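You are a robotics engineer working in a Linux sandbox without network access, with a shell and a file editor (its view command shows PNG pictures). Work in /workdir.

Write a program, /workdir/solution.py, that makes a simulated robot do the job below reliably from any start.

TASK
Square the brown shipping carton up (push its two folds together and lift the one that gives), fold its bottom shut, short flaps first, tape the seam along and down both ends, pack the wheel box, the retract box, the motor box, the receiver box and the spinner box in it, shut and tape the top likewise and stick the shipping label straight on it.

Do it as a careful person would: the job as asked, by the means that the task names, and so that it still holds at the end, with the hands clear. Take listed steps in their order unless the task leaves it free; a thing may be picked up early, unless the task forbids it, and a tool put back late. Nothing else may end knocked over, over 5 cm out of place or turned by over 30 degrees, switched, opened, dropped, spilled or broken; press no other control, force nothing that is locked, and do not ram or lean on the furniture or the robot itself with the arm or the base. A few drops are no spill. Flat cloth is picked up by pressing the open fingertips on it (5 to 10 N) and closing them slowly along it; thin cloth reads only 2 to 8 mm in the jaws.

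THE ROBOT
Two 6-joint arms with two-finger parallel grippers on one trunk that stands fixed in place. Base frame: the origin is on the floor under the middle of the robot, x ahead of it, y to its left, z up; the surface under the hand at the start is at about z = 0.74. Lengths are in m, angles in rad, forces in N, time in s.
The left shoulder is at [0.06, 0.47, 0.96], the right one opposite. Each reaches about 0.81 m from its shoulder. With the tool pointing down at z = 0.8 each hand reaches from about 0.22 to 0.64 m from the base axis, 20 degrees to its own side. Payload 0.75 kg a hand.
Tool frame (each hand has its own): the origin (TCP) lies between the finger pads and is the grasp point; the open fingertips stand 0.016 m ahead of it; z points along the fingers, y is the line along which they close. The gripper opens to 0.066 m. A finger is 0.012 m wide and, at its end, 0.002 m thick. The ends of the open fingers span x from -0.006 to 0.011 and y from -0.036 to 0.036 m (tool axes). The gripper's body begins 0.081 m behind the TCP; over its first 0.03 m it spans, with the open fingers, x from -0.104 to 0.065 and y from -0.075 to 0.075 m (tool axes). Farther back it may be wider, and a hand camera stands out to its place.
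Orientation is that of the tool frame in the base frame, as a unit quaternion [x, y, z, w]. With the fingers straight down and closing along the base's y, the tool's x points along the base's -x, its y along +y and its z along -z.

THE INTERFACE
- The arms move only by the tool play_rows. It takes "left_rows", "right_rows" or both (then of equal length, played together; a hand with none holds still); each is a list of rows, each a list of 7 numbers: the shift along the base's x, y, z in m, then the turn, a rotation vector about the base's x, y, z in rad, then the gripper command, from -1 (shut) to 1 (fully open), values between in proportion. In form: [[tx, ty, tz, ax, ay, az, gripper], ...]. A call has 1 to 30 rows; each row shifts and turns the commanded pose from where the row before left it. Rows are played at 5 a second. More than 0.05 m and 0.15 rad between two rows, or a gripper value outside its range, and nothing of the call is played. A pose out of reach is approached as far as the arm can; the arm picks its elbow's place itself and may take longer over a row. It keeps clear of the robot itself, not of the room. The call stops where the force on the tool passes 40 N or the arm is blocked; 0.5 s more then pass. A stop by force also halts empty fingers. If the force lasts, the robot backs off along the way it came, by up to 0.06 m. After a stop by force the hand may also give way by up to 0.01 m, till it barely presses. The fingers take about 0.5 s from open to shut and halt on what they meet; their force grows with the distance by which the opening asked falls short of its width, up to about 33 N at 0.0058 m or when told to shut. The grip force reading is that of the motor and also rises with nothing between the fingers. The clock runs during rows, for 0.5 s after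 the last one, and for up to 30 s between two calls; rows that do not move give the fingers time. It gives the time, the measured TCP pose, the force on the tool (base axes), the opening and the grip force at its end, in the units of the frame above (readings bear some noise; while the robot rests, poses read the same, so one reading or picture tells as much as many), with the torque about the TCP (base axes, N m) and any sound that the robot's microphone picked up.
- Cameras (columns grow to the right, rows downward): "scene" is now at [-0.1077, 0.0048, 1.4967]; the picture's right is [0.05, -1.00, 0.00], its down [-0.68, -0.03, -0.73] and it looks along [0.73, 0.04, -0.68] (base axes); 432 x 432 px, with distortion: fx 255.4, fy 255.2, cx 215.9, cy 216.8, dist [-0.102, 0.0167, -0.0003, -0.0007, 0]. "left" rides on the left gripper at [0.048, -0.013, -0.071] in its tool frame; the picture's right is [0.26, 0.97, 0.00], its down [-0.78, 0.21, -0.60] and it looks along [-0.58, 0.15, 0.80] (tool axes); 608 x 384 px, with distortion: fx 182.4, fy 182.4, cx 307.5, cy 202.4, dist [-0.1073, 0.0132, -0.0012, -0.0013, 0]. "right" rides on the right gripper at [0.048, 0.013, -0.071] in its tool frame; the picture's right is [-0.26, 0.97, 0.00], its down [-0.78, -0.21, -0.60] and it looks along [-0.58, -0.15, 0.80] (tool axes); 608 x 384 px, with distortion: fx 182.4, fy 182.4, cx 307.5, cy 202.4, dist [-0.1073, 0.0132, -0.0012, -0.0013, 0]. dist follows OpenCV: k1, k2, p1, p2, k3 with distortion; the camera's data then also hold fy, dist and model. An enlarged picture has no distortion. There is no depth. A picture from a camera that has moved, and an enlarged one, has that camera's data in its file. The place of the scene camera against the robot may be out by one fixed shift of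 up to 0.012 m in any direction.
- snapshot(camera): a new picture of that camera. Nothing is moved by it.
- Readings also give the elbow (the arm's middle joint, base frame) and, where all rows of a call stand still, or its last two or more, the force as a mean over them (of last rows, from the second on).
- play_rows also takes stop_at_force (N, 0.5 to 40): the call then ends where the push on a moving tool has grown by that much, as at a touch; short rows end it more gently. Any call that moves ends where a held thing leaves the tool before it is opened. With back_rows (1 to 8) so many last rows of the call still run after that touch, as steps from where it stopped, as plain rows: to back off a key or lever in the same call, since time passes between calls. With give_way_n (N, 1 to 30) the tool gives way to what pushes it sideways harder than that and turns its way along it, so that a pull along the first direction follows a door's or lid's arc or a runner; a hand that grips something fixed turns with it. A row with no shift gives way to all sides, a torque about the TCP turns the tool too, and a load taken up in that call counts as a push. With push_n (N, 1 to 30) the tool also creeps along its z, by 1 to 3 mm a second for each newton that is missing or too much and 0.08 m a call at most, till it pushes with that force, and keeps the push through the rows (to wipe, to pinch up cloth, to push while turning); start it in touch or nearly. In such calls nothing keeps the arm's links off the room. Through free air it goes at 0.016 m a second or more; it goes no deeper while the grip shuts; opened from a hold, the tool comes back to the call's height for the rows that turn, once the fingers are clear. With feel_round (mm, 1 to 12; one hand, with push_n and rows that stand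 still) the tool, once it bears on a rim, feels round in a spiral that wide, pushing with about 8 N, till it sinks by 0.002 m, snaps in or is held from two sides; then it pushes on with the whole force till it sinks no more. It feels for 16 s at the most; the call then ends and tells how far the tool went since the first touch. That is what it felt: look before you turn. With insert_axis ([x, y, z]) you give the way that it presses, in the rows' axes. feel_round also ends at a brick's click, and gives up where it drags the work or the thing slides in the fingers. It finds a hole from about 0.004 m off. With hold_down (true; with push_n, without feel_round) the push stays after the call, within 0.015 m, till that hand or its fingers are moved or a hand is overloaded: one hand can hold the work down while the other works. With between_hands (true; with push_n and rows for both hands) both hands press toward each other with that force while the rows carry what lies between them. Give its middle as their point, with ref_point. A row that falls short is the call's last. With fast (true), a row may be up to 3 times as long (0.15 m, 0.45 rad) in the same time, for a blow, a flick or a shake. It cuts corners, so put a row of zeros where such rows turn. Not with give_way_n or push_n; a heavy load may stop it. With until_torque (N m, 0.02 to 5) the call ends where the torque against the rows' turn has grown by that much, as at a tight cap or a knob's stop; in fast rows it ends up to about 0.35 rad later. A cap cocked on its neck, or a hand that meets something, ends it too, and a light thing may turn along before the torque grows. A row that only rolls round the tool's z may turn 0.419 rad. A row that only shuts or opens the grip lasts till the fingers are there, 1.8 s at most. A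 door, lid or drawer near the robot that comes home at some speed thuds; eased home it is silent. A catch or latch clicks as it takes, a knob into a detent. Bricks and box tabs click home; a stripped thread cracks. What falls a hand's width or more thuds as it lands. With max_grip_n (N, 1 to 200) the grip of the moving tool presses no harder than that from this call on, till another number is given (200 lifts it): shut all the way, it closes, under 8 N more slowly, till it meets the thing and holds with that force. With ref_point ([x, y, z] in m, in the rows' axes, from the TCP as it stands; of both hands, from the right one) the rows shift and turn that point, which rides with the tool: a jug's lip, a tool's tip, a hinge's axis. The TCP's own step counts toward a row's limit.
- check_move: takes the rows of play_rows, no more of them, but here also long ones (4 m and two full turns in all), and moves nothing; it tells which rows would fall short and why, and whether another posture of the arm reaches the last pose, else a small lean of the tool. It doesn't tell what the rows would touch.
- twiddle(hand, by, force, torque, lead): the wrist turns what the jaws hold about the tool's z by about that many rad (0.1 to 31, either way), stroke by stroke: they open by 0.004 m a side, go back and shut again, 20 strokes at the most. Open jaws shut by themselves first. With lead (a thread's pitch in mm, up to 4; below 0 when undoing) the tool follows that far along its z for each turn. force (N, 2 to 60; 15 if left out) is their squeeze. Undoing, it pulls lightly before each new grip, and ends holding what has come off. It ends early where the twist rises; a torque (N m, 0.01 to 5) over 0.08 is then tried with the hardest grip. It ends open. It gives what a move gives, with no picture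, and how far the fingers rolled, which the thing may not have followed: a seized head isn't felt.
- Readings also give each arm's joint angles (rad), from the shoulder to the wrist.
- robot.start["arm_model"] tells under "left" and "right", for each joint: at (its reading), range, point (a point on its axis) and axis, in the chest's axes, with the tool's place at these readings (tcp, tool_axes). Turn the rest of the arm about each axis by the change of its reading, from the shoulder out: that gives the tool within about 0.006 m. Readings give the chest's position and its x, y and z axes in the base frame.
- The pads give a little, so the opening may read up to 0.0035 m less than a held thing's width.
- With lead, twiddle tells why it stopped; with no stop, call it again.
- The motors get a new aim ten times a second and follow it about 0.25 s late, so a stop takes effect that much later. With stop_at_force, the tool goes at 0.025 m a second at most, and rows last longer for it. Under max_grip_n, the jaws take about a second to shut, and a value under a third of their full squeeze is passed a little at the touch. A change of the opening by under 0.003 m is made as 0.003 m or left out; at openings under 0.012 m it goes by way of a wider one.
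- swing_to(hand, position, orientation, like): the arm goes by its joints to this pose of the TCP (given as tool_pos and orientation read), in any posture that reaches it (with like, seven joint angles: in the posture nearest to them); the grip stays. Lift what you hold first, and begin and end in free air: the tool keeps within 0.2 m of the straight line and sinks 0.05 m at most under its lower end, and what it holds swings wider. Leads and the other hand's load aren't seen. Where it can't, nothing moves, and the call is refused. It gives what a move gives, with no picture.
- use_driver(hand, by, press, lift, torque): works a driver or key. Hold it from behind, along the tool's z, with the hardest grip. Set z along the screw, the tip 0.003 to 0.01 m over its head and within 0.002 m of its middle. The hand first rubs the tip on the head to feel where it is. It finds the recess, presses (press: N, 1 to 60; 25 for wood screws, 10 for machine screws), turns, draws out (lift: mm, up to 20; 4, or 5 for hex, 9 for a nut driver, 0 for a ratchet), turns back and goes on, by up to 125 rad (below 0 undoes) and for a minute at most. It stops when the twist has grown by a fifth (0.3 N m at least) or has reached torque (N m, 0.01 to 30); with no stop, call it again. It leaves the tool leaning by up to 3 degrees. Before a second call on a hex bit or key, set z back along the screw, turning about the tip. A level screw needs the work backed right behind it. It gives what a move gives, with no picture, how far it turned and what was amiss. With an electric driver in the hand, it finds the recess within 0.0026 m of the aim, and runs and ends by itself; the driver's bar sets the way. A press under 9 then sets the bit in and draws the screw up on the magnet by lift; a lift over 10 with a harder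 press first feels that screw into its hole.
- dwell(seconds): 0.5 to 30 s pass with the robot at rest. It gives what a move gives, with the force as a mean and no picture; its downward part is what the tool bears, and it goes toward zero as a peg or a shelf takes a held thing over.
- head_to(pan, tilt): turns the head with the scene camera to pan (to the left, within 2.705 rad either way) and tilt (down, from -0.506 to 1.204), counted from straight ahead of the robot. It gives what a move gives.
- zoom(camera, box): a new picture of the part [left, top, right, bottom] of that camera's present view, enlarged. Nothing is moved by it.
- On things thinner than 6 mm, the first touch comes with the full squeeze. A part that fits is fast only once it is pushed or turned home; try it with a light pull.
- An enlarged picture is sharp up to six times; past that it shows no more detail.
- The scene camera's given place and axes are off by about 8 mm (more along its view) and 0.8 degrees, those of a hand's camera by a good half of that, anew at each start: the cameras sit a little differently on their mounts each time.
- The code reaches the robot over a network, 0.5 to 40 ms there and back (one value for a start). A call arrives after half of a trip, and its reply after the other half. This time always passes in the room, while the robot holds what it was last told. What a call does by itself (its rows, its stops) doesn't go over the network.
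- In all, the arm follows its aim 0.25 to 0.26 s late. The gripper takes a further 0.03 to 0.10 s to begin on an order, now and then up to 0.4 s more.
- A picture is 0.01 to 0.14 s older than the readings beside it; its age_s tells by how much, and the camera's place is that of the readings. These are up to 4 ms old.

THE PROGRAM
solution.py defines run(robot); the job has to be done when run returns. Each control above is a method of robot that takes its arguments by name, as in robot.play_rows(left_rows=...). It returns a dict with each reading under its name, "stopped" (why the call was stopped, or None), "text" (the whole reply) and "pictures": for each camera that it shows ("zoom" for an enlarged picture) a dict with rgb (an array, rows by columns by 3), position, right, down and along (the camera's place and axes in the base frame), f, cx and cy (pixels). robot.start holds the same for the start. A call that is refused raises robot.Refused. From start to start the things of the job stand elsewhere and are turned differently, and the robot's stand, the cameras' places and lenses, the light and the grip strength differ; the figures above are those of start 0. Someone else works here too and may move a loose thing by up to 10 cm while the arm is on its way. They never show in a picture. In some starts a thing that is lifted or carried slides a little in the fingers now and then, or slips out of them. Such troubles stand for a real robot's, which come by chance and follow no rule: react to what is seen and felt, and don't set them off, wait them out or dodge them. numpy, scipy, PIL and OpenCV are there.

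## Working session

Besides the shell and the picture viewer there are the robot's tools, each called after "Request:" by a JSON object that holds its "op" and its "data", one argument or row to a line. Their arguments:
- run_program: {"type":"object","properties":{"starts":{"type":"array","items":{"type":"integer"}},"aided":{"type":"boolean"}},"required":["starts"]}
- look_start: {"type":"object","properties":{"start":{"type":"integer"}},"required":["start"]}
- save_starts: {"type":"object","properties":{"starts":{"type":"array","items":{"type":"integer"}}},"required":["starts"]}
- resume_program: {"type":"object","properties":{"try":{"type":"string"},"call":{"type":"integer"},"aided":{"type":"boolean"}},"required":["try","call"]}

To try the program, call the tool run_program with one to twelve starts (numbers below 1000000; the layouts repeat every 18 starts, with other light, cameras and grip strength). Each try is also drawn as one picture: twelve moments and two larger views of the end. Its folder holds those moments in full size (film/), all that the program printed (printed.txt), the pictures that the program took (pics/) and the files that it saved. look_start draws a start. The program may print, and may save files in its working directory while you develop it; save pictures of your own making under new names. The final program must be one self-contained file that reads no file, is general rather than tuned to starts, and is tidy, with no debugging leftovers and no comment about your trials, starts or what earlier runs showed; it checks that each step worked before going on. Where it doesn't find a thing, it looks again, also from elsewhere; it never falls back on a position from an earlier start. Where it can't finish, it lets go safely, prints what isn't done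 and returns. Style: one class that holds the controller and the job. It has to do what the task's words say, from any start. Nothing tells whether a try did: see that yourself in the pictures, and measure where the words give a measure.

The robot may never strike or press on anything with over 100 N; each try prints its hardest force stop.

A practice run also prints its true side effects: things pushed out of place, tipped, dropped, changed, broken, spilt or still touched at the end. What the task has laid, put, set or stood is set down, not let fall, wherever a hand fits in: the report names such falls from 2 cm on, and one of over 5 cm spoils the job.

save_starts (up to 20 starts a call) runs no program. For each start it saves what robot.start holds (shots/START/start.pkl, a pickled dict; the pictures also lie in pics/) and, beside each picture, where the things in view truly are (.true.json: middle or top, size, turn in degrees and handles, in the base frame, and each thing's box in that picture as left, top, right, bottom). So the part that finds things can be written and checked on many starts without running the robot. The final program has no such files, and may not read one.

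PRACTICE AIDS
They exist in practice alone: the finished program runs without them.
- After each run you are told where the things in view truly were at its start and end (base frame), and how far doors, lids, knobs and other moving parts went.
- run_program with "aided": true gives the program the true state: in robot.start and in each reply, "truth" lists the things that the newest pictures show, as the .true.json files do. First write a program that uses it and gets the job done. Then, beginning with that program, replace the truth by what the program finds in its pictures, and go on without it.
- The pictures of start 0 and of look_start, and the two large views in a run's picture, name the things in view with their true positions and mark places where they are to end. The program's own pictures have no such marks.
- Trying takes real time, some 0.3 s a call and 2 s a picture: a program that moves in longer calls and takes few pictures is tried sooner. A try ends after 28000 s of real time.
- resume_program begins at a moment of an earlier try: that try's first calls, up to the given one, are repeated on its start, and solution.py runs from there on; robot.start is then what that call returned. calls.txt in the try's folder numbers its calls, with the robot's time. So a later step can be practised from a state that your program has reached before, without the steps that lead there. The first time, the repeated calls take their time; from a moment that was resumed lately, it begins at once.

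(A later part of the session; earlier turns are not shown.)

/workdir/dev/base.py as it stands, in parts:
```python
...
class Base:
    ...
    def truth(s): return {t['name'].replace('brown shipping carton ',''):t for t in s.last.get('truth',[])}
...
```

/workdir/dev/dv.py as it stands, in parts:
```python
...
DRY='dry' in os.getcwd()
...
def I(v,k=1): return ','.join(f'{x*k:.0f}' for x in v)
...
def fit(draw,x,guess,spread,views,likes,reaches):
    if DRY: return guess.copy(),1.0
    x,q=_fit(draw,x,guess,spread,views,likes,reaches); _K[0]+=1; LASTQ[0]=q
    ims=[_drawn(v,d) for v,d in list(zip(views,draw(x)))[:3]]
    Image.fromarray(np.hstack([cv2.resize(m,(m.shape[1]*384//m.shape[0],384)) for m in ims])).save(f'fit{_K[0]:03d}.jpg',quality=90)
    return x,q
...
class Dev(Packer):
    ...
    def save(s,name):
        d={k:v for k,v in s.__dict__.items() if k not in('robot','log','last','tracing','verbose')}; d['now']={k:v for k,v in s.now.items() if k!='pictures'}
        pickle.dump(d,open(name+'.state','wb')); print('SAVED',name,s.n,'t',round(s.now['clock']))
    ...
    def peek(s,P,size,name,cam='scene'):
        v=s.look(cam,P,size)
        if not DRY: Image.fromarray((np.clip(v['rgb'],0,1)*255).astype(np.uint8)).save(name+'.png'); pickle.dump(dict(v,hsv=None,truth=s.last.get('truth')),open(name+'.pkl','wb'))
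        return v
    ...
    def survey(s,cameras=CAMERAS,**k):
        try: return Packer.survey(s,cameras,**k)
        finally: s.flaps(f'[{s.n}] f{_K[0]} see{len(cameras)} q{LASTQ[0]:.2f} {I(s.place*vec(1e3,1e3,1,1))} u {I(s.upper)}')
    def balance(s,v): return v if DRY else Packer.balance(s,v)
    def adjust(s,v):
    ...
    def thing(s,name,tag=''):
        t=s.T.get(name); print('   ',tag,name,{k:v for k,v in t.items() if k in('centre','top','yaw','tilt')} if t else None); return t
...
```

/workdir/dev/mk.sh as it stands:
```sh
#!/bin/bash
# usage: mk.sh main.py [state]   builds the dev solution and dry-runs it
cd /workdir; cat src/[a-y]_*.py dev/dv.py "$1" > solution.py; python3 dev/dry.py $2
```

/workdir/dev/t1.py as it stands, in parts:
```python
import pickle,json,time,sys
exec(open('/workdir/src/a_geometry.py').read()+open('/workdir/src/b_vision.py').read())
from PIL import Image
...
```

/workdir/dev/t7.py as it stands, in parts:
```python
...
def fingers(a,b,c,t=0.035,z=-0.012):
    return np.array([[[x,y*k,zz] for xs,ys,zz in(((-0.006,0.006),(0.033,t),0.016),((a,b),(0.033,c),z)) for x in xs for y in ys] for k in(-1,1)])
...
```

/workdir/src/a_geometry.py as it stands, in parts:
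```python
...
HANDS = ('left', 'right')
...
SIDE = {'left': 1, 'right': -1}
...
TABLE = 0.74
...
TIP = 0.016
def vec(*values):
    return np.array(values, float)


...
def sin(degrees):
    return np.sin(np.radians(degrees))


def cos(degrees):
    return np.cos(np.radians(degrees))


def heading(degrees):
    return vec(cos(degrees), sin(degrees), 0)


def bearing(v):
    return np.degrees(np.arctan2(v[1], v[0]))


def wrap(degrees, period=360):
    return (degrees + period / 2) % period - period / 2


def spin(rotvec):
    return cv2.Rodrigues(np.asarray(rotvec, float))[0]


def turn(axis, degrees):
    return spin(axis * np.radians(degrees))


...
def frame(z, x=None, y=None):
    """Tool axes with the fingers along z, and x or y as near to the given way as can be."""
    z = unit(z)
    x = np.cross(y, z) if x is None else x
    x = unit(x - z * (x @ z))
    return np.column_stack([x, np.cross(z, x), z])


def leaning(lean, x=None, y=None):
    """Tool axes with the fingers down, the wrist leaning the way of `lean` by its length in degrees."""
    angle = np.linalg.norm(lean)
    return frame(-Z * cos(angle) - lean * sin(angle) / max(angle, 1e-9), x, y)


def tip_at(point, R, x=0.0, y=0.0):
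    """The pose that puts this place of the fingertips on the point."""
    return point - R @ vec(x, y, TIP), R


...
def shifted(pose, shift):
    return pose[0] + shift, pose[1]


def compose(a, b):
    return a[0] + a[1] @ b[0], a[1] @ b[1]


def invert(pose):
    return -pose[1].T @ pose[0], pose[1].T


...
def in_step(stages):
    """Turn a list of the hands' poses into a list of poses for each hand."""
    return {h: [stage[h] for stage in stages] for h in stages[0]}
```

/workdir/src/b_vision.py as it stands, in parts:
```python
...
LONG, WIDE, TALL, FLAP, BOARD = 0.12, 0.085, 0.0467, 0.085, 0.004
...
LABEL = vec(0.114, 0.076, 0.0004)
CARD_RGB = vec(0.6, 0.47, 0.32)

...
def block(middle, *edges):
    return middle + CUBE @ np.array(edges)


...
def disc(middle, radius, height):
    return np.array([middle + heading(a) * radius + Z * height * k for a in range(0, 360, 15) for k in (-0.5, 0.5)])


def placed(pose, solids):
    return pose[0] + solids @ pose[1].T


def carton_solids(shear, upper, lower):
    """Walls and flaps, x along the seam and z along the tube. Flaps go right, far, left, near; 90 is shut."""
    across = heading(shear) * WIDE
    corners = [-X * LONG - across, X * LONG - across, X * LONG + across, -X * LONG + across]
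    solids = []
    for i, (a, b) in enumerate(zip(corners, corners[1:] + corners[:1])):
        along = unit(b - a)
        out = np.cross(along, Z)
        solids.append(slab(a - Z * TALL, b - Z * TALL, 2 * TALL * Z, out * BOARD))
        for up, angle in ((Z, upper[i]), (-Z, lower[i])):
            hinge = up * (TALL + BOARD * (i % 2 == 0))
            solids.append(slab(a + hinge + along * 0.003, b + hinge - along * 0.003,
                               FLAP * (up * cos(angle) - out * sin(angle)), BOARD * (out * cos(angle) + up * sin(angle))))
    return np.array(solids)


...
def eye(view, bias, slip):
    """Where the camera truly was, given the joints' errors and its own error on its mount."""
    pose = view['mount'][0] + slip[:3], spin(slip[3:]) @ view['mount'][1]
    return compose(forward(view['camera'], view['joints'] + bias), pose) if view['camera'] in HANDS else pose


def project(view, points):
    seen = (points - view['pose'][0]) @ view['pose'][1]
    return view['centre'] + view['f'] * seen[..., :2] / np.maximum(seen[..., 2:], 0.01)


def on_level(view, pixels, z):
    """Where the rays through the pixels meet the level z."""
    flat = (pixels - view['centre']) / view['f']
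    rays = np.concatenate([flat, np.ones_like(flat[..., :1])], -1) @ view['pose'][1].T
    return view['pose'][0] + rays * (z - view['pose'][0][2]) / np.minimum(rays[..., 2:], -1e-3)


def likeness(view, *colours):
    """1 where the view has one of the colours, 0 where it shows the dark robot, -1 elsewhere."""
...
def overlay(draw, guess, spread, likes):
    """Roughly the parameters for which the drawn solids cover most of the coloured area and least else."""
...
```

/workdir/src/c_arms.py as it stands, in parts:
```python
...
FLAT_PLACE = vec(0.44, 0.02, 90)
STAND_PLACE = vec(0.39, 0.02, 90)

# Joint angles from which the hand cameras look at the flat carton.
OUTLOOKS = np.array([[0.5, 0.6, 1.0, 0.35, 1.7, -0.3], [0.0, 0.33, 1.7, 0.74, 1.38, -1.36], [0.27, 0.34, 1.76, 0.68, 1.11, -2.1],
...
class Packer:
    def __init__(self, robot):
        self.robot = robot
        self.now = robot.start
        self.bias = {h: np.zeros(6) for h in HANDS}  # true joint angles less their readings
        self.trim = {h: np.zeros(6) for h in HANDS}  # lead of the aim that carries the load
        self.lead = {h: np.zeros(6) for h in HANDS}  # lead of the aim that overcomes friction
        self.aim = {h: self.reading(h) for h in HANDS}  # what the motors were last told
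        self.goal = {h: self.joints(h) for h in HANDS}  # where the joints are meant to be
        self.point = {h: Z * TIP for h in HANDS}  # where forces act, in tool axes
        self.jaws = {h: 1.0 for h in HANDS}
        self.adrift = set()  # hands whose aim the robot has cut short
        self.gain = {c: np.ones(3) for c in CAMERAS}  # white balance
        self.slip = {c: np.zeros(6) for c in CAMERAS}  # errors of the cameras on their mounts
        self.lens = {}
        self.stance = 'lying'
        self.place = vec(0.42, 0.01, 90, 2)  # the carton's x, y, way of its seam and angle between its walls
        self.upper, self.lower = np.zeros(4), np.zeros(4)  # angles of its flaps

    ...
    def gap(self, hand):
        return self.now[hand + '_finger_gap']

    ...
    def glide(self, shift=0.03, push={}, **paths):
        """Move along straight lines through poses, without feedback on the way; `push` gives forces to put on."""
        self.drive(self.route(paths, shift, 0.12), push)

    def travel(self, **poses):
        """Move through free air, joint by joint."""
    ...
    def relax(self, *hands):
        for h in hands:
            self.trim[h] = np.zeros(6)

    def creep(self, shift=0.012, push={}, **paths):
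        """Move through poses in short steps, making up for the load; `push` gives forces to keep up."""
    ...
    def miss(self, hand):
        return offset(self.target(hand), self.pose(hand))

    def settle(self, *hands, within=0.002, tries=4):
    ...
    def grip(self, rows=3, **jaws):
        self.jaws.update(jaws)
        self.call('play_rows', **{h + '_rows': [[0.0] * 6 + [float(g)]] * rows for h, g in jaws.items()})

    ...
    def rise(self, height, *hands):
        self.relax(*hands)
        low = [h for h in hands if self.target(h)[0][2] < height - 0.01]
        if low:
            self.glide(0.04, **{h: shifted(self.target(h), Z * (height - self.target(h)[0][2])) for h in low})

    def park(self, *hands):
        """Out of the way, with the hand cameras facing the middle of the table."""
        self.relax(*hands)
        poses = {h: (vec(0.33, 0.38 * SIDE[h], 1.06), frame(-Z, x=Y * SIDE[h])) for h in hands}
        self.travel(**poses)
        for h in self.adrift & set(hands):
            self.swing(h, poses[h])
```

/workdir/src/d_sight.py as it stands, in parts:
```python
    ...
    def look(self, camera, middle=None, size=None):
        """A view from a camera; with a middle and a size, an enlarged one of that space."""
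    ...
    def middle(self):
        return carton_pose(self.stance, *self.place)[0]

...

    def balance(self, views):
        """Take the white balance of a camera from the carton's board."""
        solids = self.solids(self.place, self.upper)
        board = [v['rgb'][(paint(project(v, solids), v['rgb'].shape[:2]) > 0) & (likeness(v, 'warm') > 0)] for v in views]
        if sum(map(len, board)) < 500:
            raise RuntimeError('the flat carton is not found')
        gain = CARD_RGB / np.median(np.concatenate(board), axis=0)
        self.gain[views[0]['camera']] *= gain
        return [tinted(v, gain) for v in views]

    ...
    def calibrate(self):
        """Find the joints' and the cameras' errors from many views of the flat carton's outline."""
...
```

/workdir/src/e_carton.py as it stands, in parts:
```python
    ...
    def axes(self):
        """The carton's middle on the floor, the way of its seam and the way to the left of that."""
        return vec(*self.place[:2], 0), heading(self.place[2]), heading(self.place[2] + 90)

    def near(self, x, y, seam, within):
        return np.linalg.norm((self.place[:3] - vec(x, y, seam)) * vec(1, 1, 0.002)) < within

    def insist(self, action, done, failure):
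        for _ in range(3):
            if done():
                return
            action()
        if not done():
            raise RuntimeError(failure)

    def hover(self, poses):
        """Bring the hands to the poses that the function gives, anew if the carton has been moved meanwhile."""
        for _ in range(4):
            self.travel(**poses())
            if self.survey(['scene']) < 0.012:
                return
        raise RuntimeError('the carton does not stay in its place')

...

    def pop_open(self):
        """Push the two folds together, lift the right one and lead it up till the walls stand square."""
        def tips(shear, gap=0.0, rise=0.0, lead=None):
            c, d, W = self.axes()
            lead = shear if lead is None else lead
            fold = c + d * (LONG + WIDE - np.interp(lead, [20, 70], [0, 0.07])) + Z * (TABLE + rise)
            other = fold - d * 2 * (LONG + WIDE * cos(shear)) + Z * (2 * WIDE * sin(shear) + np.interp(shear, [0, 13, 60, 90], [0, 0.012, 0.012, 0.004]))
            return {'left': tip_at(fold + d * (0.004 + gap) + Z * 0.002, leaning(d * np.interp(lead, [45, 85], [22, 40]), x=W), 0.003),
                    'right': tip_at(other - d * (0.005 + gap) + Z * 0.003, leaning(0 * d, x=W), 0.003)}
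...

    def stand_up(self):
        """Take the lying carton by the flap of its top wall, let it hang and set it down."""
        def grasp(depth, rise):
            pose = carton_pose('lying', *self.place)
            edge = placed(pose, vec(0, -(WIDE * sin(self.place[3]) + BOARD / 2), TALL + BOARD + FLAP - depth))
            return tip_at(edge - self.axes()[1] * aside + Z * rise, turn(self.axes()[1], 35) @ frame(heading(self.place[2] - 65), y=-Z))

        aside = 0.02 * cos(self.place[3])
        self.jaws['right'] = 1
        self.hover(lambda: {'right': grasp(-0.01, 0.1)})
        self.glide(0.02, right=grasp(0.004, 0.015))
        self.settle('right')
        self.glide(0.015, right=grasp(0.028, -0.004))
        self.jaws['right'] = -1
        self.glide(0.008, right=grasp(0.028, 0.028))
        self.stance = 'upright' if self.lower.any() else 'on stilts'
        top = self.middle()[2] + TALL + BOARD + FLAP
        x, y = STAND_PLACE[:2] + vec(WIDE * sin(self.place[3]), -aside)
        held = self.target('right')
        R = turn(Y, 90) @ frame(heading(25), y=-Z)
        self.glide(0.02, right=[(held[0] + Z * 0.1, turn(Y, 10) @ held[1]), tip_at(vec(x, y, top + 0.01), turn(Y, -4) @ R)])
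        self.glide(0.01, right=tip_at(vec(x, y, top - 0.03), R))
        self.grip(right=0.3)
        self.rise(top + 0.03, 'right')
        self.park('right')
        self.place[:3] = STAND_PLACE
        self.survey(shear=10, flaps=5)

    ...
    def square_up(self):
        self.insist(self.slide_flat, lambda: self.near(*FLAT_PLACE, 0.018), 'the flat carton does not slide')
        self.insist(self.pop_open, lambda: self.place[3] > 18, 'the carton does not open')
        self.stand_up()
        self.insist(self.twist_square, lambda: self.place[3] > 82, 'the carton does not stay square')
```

View /workdir/view/a.png

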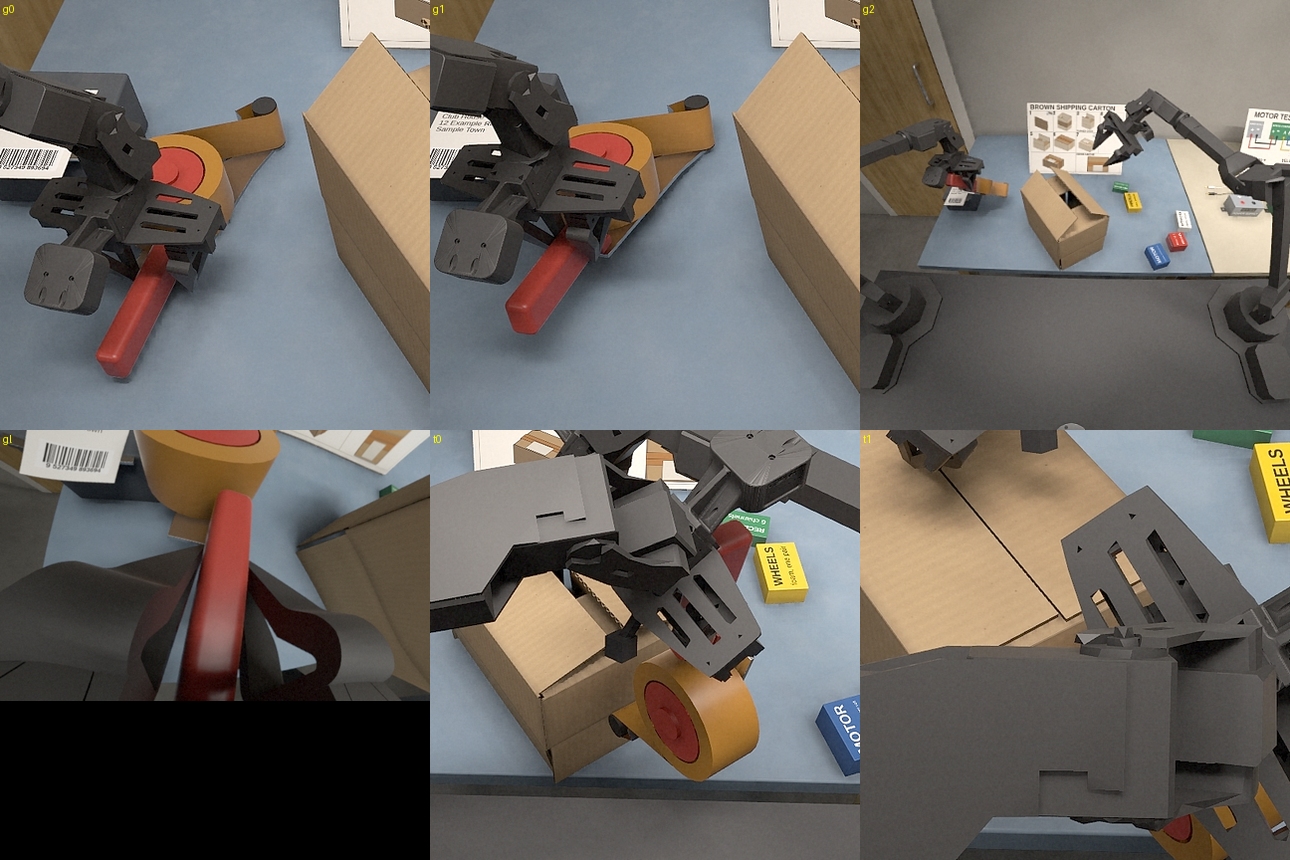

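```bash
cd /workdir; python3 - <<'E'
s=open('src/e_carton.py').read()
old=s[s.index('    def pop_open'):s.index('    def stand_up')]
s=s.replace(old,'''    def pop_open(self, height):
        """Push the two folds together, lift the right one and lead it up till the walls stand square."""
        def tips(shear, gap=0.0, rise=0.0, most=0):
            c, d, W = self.axes()
            share = np.interp(max(shear, most), [30, 70], [0, 1])
            fold = c + d * (LONG + WIDE - 0.085 * share) + W * (0.02 - 0.015 * share) + Z * (TABLE + rise)
            other = fold - d * 2 * (LONG + WIDE * cos(shear)) + Z * (height + 2 * WIDE * (sin(shear) - sin(2)))
            lean = np.interp(max(shear, most), [50, 85], [22, 40])
            return {'left': tip_at(fold + d * (0.003 + gap) + Z * 0.001, leaning(d * lean, x=W), 0.003),
                    'right': tip_at(other - d * (0.003 + gap), leaning(-d * 25, x=W), 0.003)}

        def squeeze(force, lift=0):
            return {'left': -self.axes()[1] * force, 'right': self.axes()[1] * force + Z * lift}

        def span():
            left, right = (placed(self.pose(h), Z * TIP) for h in HANDS)
            return np.linalg.norm(left - right)

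        self.jaws.update(left=-1, right=-1)
        self.hover(lambda: tips(2, 0.008, 0.07))
        self.glide(0.02, **tips(2, 0.008, 0.015))
        self.settle(*HANDS)
        self.glide(0.008, **in_step([tips(2, 0.008), tips(2, 0.004)]))
        self.settle(*HANDS, within=0.001)
        for force in (3, 7):
            self.glide(0.01, squeeze(force), **tips(2))
        flat = span()
        for shear, force in ((9, 9), (12, 15), (20, 15), (31, 12)):
            self.glide(0.01, squeeze(force, 2), **tips(shear))
        if span() < flat - 0.007:
            for shear, force in ((45, 8), (60, 6), (75, 5), (90, 4.5)):
                self.glide(0.012, squeeze(force, 1), **tips(shear))
            self.glide(0.012, squeeze(1.5), **in_step([tips(shear, most=90) for shear in (70, 50, 35)]))
            self.relax(*HANDS)
            self.glide(0.02, **tips(35, 0.015, 0.03, 90))
            self.place += np.r_[self.axes()[1][:2] * -0.07, 0, 30 - self.place[3]]
        else:
            self.glide(0.012, squeeze(4), **in_step([tips(shear) for shear in (15, 2)]))
            self.relax(*HANDS)
            self.glide(0.01, **tips(2, 0.008, 0.01))
        self.rise(0.95, *HANDS)
        self.park(*HANDS)
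        self.survey(shear=20)

''')
s=s.replace("turn(self.axes()[1], 35)","turn(self.axes()[1], 40)")
s=s.replace('''        self.insist(self.pop_open, lambda''','''        heights = iter((0.01, 0.008, 0.012))
        self.insist(lambda: self.pop_open(next(heights)), lambda''')
s+='''
    def on_flap(self, index, angle, radius, gap):
        """A point that is `gap` off the outer face of an upper flap at this angle."""
        c, d, W = self.axes()
        out, hinge = (-W, d, W, -d)[index], self.middle()[2] + TALL + BOARD * (index % 2 == 0)
        return (c + out * ((WIDE, LONG)[index % 2] - radius * sin(angle) + gap * cos(angle))
                + Z * (hinge + radius * cos(angle) + gap * sin(angle)))

    def fold_short_flaps(self):
        """Bend both short flaps far into the carton, so that they spring back no farther than to level."""
        def tips(angle, gap=0.004, radius=0.06):
            lean = np.interp(angle, [130, 150, 170], [20, 0, -15])
            radius = radius if angle <= 130 else 0.045
            outs = {h: self.axes()[1] * SIDE[h] for h in HANDS}
            return {h: tip_at(self.on_flap(2 - SIDE[h], angle, radius, gap), leaning(out * lean, x=-out), 0.008)
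                    for h, out in outs.items()}

        self.jaws.update(left=-1, right=-1)
        self.hover(lambda: tips(0, 0.025, 0.11))
        self.glide(0.02, **tips(0, 0.02))
        self.settle(*HANDS, within=0.003)
        self.glide(**in_step([tips(angle) for angle in range(0, 131, 10)]))
        self.glide(0.008, **in_step([tips(angle) for angle in (140, 150, 160, 170, 170)]))
        if max(np.linalg.norm(self.miss(h)[:3]) for h in HANDS) > 0.025:
            raise RuntimeError('the short flaps do not fold in')
        self.glide(0.02, **in_step([tips(150), tips(125)]))
        self.rise(self.middle()[2] + 0.17, *HANDS)
        self.upper[1::2] = 95
        self.park(*HANDS)
        self.survey(flaps=3)

    def carry(self, goal):
        """Move the open carton by its left long flap."""
        def grasp(place, rise):
            d, W = heading(place[2]), heading(place[2] + 90)
            return tip_at(vec(*place[:2], top + rise) + W * (WIDE + BOARD / 2), leaning(d * 10, x=-d))

        top = self.middle()[2] + TALL + BOARD + FLAP
        self.jaws['left'] = 0.2
        self.hover(lambda: {'left': grasp(self.place, 0.03)})
        self.settle('left', within=0.003)
        self.glide(left=grasp(self.place, -0.03))
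        self.grip(left=-1)
        self.glide(left=[grasp(self.place[:3] + (goal - self.place[:3]) * t, 0.012) for t in (0, 0.33, 0.66, 1)])
        self.glide(0.012, left=grasp(goal, -0.028))
        self.grip(left=0.2)
        self.rise(top + 0.05, 'left')
        self.park('left')
        self.place[:3] = goal
        self.survey(flaps=3)

    def long_flap_tips(self, angle, gap=0.004, radius=0.057):
        c, d, W = self.axes()
        return {'left': tip_at(self.on_flap(2, angle, radius, gap), leaning(W * 38, x=-d), 0.003),
                'right': tip_at(self.on_flap(0, angle, radius, gap), leaning(-W * 30 - d * 18, y=d), 0.003)}

    def crease_long_flaps(self):
        self.jaws.update(left=-1, right=-1)
        self.hover(lambda: self.long_flap_tips(0, 0.035, 0.115))
        self.glide(**self.long_flap_tips(0, 0.014))
        self.settle(*HANDS)
        self.creep(0.005, **in_step([self.long_flap_tips(angle) for angle in (0, 10, 20)]))
        self.creep(0.01, **in_step([self.long_flap_tips(angle) for angle in range(30, 101, 10)]))
        self.settle(*HANDS)
        self.relax(*HANDS)
        self.glide(**in_step([self.long_flap_tips(angle, 0.015) for angle in range(90, 29, -10)] + [self.long_flap_tips(20, 0.04, 0.12)]))
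        self.upper[::2] = 50
        self.park(*HANDS)
        self.survey(flaps=10)

    def seam_hold(self, rise):
        c, d, W = self.axes()
        way = heading(self.place[2] - 150)
        return tip_at(c + d * 0.033 + Z * (self.top() + rise), leaning(way * 30, x=way), 0.011)

    def top(self):
        return self.middle()[2] + TALL + 2 * BOARD

    def hold_long_flaps(self):
        """Push the creased long flaps shut, one finger of the right hand on each."""
        self.jaws['right'] = 1
        self.hover(lambda: {'right': self.seam_hold(0.07)})
        self.settle('right')
        radius = (WIDE - 0.035 * cos(30)) / sin(51)
        for angle in (51, 58, 66, 74, 82, 90):
            self.jaws['right'] = min(1, ((WIDE - radius * sin(angle)) / cos(30) - 0.002) / 0.0165 - 1)
            self.creep(0.02, right=self.seam_hold(radius * cos(angle) + 0.001))
        self.creep(push={'right': -Z * 10}, right=[self.seam_hold(0)] * 2)
        self.upper[:] = 90
        self.survey(['scene'], flaps=3)
'''
open('src/e_carton.py','w').write(s)
s=open('src/c_arms.py').read()
s=s.replace("STAND_PLACE = vec(0.39, 0.02, 90)\n","STAND_PLACE = vec(0.39, 0.02, 90)\nTAPE_PLACE = vec(0.37, 0.06, 41)\n")
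s=s.replace("        self.upper, self.lower =","        self.gun = None  # the tape gun's pose in the left hand\n        self.upper, self.lower =")
open('src/c_arms.py','w').write(s)
s=open('src/b_vision.py').read()
s=s.replace("def carton_solids",'''def flat_pose(x, y, yaw, z):
    return vec(x, y, z), turn(Z, yaw)


def gun_layers():
    """The tape gun's coloured parts: origin in the roller, z along it, the handle towards -x."""
    handle = np.tile(block(vec(-0.2355, 0.0335, 0), X * 0.121, Y * 0.022, Z * 0.028), (6, 1))
    return [(np.array([handle, disc(ROLL + Z * 0.025, 0.038, 0.001)]), ['gun']),
            (np.array([handle, disc(ROLL, 0.055, 0.048)]), ['gun', 'tape'])]


def carton_solids''')
s=s.replace("CARD_RGB =","ROLL = vec(-0.1085, 0.058, 0)\nCARD_RGB =")
open('src/b_vision.py','w').write(s)
s=open('src/d_sight.py').read()
s=s.replace("    def balance(self",'''    def locate(self, layers, views, pose_of, guesses, spread):
        """Fit a thing, given as layers of solids with their colours, from the best of some guesses."""
        seen = [(v, solids, likeness(v, *colours)) for v in views for solids, colours in layers]
        likes = [like for _, _, like in seen]

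        def draw(x):
            pose = pose_of(x)
            return [project(v, placed(pose, solids)) for v, solids, _ in seen]

        rough = max((overlay(draw, guess, spread, likes) for guess in guesses), key=lambda found: found[1])[0]
        return fit(draw, rough, rough, spread, [v for v, _, _ in seen], likes, (8, 5, 3))

    def patches(self, view, colour, z, least, most):
        """Middles of the patches of a colour over the table whose area, in m2 at the level z, is in the range."""
        mask = cv2.morphologyEx((likeness(view, colour) > 0).astype(np.uint8), cv2.MORPH_CLOSE, np.ones((5, 5)))
        found = []
        for outline in cv2.findContours(mask, cv2.RETR_EXTERNAL, cv2.CHAIN_APPROX_NONE)[0]:
            points = on_level(view, outline[:, 0].astype(float), z)[:, :2]
            x, y = points.mean(0)
            if 0.15 < x < 0.85 and abs(y) < 0.68 and least < cv2.contourArea(points.astype(np.float32)) < most:
                found.append((x, y))
        return found

    def balance(self''')
open('src/d_sight.py','w').write(s)
E
cat > src/f_tape.py <<'E'

    # Tape

    def find_gun(self, cameras):
        """Pose of the tape gun as it lies on the table."""
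        def pose_of(x):
            return compose(flat_pose(*x, TABLE + 0.029), (-ROLL, np.eye(3)))

        for camera in cameras:
            wide = self.look(camera)
            for x, y in self.patches(wide, 'tape', TABLE + 0.04, 0.003, 0.04):
                view = self.look(camera, vec(x, y, TABLE), 0.5)
                found, quality = self.locate(gun_layers(), [view], pose_of, [vec(x, y, a) for a in range(0, 360, 45)], vec(0.02, 0.02, 20))
                if quality > 0.5:
                    return pose_of(found)
        raise RuntimeError('the tape gun is not found')

    def take_gun(self):
        """Take the gun by its handle and return the hand's pose at which it lay."""
        grasp = tip_at(vec(-0.19, 0.0335, -0.016), frame(X - Z, x=X))
        self.jaws['left'] = 0.7
        lay = self.find_gun(['scene', 'left'])
        for _ in range(4):
            self.travel(left=shifted(compose(lay, grasp), Z * 0.1))
            last, lay = lay, self.find_gun(['left', 'scene'])
            if np.linalg.norm(lay[0] - last[0]) > 0.02:
                continue
            pose = compose(lay, grasp)
            self.glide(left=shifted(pose, Z * 0.045))
            self.settle('left')
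            self.glide(0.015, left=pose)
            self.settle('left')
            self.grip(5, left=-1)
            if 0.014 < self.gap('left') < 0.03:
                self.gun = invert(grasp)
                return pose
            self.grip(left=0.7)
            self.rise(0.9, 'left')
        raise RuntimeError('the tape gun cannot be taken')

    def feel_gun(self, cameras):
        """See how the gun sits in the fingers."""
        def pose_of(x):
            return compose(self.gun, (pad + x[:3] - spin(x[3:]) @ pad, spin(x[3:])))

        hand, pad = self.pose('left'), invert(self.gun)[0]
        views = [self.look(c) if c == 'left' else self.look(c, placed(compose(hand, self.gun), ROLL), 0.45) for c in cameras]
        x, quality = self.locate(gun_layers(), views, lambda x: compose(hand, pose_of(x)), [np.zeros(6)],
                                 vec(0.006, 0.001, 0.005, 0.01, 0.15, 0.015))
        if quality < 0.4 or not 0.014 < self.gap('left') < 0.03:
            raise RuntimeError('the tape gun is not in the hand')
        self.gun = pose_of(x)
        self.point['left'] = self.gun[0]

    def roller(self, along, rise, slope, aside=0.0):
        """The left hand's pose for the roller along the seam and over the top, the handle at a slope to the seam."""
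        c, d, W = self.axes()
        handle = d * cos(slope) + Z * sin(slope)
        return compose((c + d * along + W * aside + Z * (self.top() + rise), frame(W, x=-handle)), invert(self.gun))

    def side_hold(self, rise):
        c, d, W = self.axes()
        way = heading(self.place[2] - 115)
        return tip_at(c - d * 0.02 - W * 0.065 + Z * (self.top() + rise), leaning(way * 35, x=-way), 0.003)
E
cat > dev/g.py <<'E'
def truegun(s,snap=True):
    """Gun frame from the truth."""
    if snap: s.look('scene')
    t=s.T.get('red tape gun'); G=compose(s.pose('left'),s.gun)
    if DRY or not t or t['n']<s.n-1: return G
    def res(v):
        R=spin(v)@G[1]; hx=np.hypot(*R[:2,0])
        return np.r_[(R@vec(-0.094,-0.017,0)-vec(*t['handles'][0])+t['centre'])/0.0004,(np.degrees(np.arccos(R[2,2]))-t['tilt'])/0.3,wrap(bearing(R[:,0])-t['yaw'])/0.3*min(1,hx*2)]
    R=spin(least_squares(res,np.zeros(3)).x)@G[1]; return vec(*t['centre'])+R@vec(0.1415,-0.0505,0),R
def gunline(s,tag='',snap=False):
    G=truegun(s,snap); c,d,W=s.axes(); p=G[0]-c; h=-G[1][:,0]; e=G[0]-compose(s.pose('left'),s.gun)[0]
    print(f"[{s.n}] {tag} | s {p@d*1e3:.0f} w {p@W*1e3:.0f} z {(p[2]-s.top())*1e3:.0f} phi {np.degrees(np.arctan2(h[2],h@d)):.0f} tau {-np.degrees(np.arcsin(G[1][2,2])):.1f} yaw {np.degrees(np.arcsin(G[1][:,2]@d)):.1f} err {I([e@d,e@W,e[2]],1e3)} g {s.gap('left')*1e3:.0f}")
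if DRY:
    Dev.find_gun=lambda s,c:(vec(0.595,0.28,0.769),np.eye(3)); _g=Dev.gap; Dev.gap=lambda s,h:0.022 if s.jaws[h]<-0.9 else _g(s,h)
E
cat > dev/m1.py <<'E'
def main(robot,S):
    s=Dev(robot); S.append(s)
    s.calibrate(); s.square_up(); s.save('square')
    s.fold_short_flaps(); s.save('short')
    s.insist(lambda:s.carry(TAPE_PLACE),lambda:s.near(*TAPE_PLACE,0.015),'carry'); s.save('carried')
    s.crease_long_flaps(); s.save('long')
    s.peek(vec(0.45,0.33,0.77),0.4,'gun0'); s.peek(vec(0.45,0.33,0.77),0.4,'gun1','left')
    s.hold_long_flaps(); s.save('held')
    s.v['lay']=s.take_gun(); s.thing('red tape gun'); print(compose(s.v['lay'],s.gun)[0]+compose(s.v['lay'],s.gun)[1]@vec(-0.1415,0.0505,0),bearing(compose(s.v['lay'],s.gun)[1][:,0]))
    s.rise(1.0,'left'); s.travel(left=s.roller(-0.1,0.0,85,0.19)); s.settle('left'); gunline(s,'up',True); s.save('up')
    s.feel_gun(['left']); gunline(s,'left',True); s.feel_gun(['scene','left']); gunline(s,'both',True); s.peek(compose(s.pose('left'),s.gun)[0]+Z*0.1,0.4,'gun2'); s.peek(None,None,'gun3','left')
E
sed -i 's|dev/dv.py "$1"|dev/dv.py dev/g.py "$1"|' dev/mk.sh
python3 - <<'E'
s=open('/workdir/dev/dv.py').read()
s=s.replace("    def balance(s,v)","    def pop_open(s,h):\n        if DRY:\n            P=s.pose; k=[0]\n            def pose(h): return P(h)\n        Packer.pop_open(s,h)\n    def balance(s,v)") if 0 else s
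open('/workdir/dev/dv.py','w').write(s)
E
bash dev/mk.sh dev/m1.py
```

```text
dry ok 211
```

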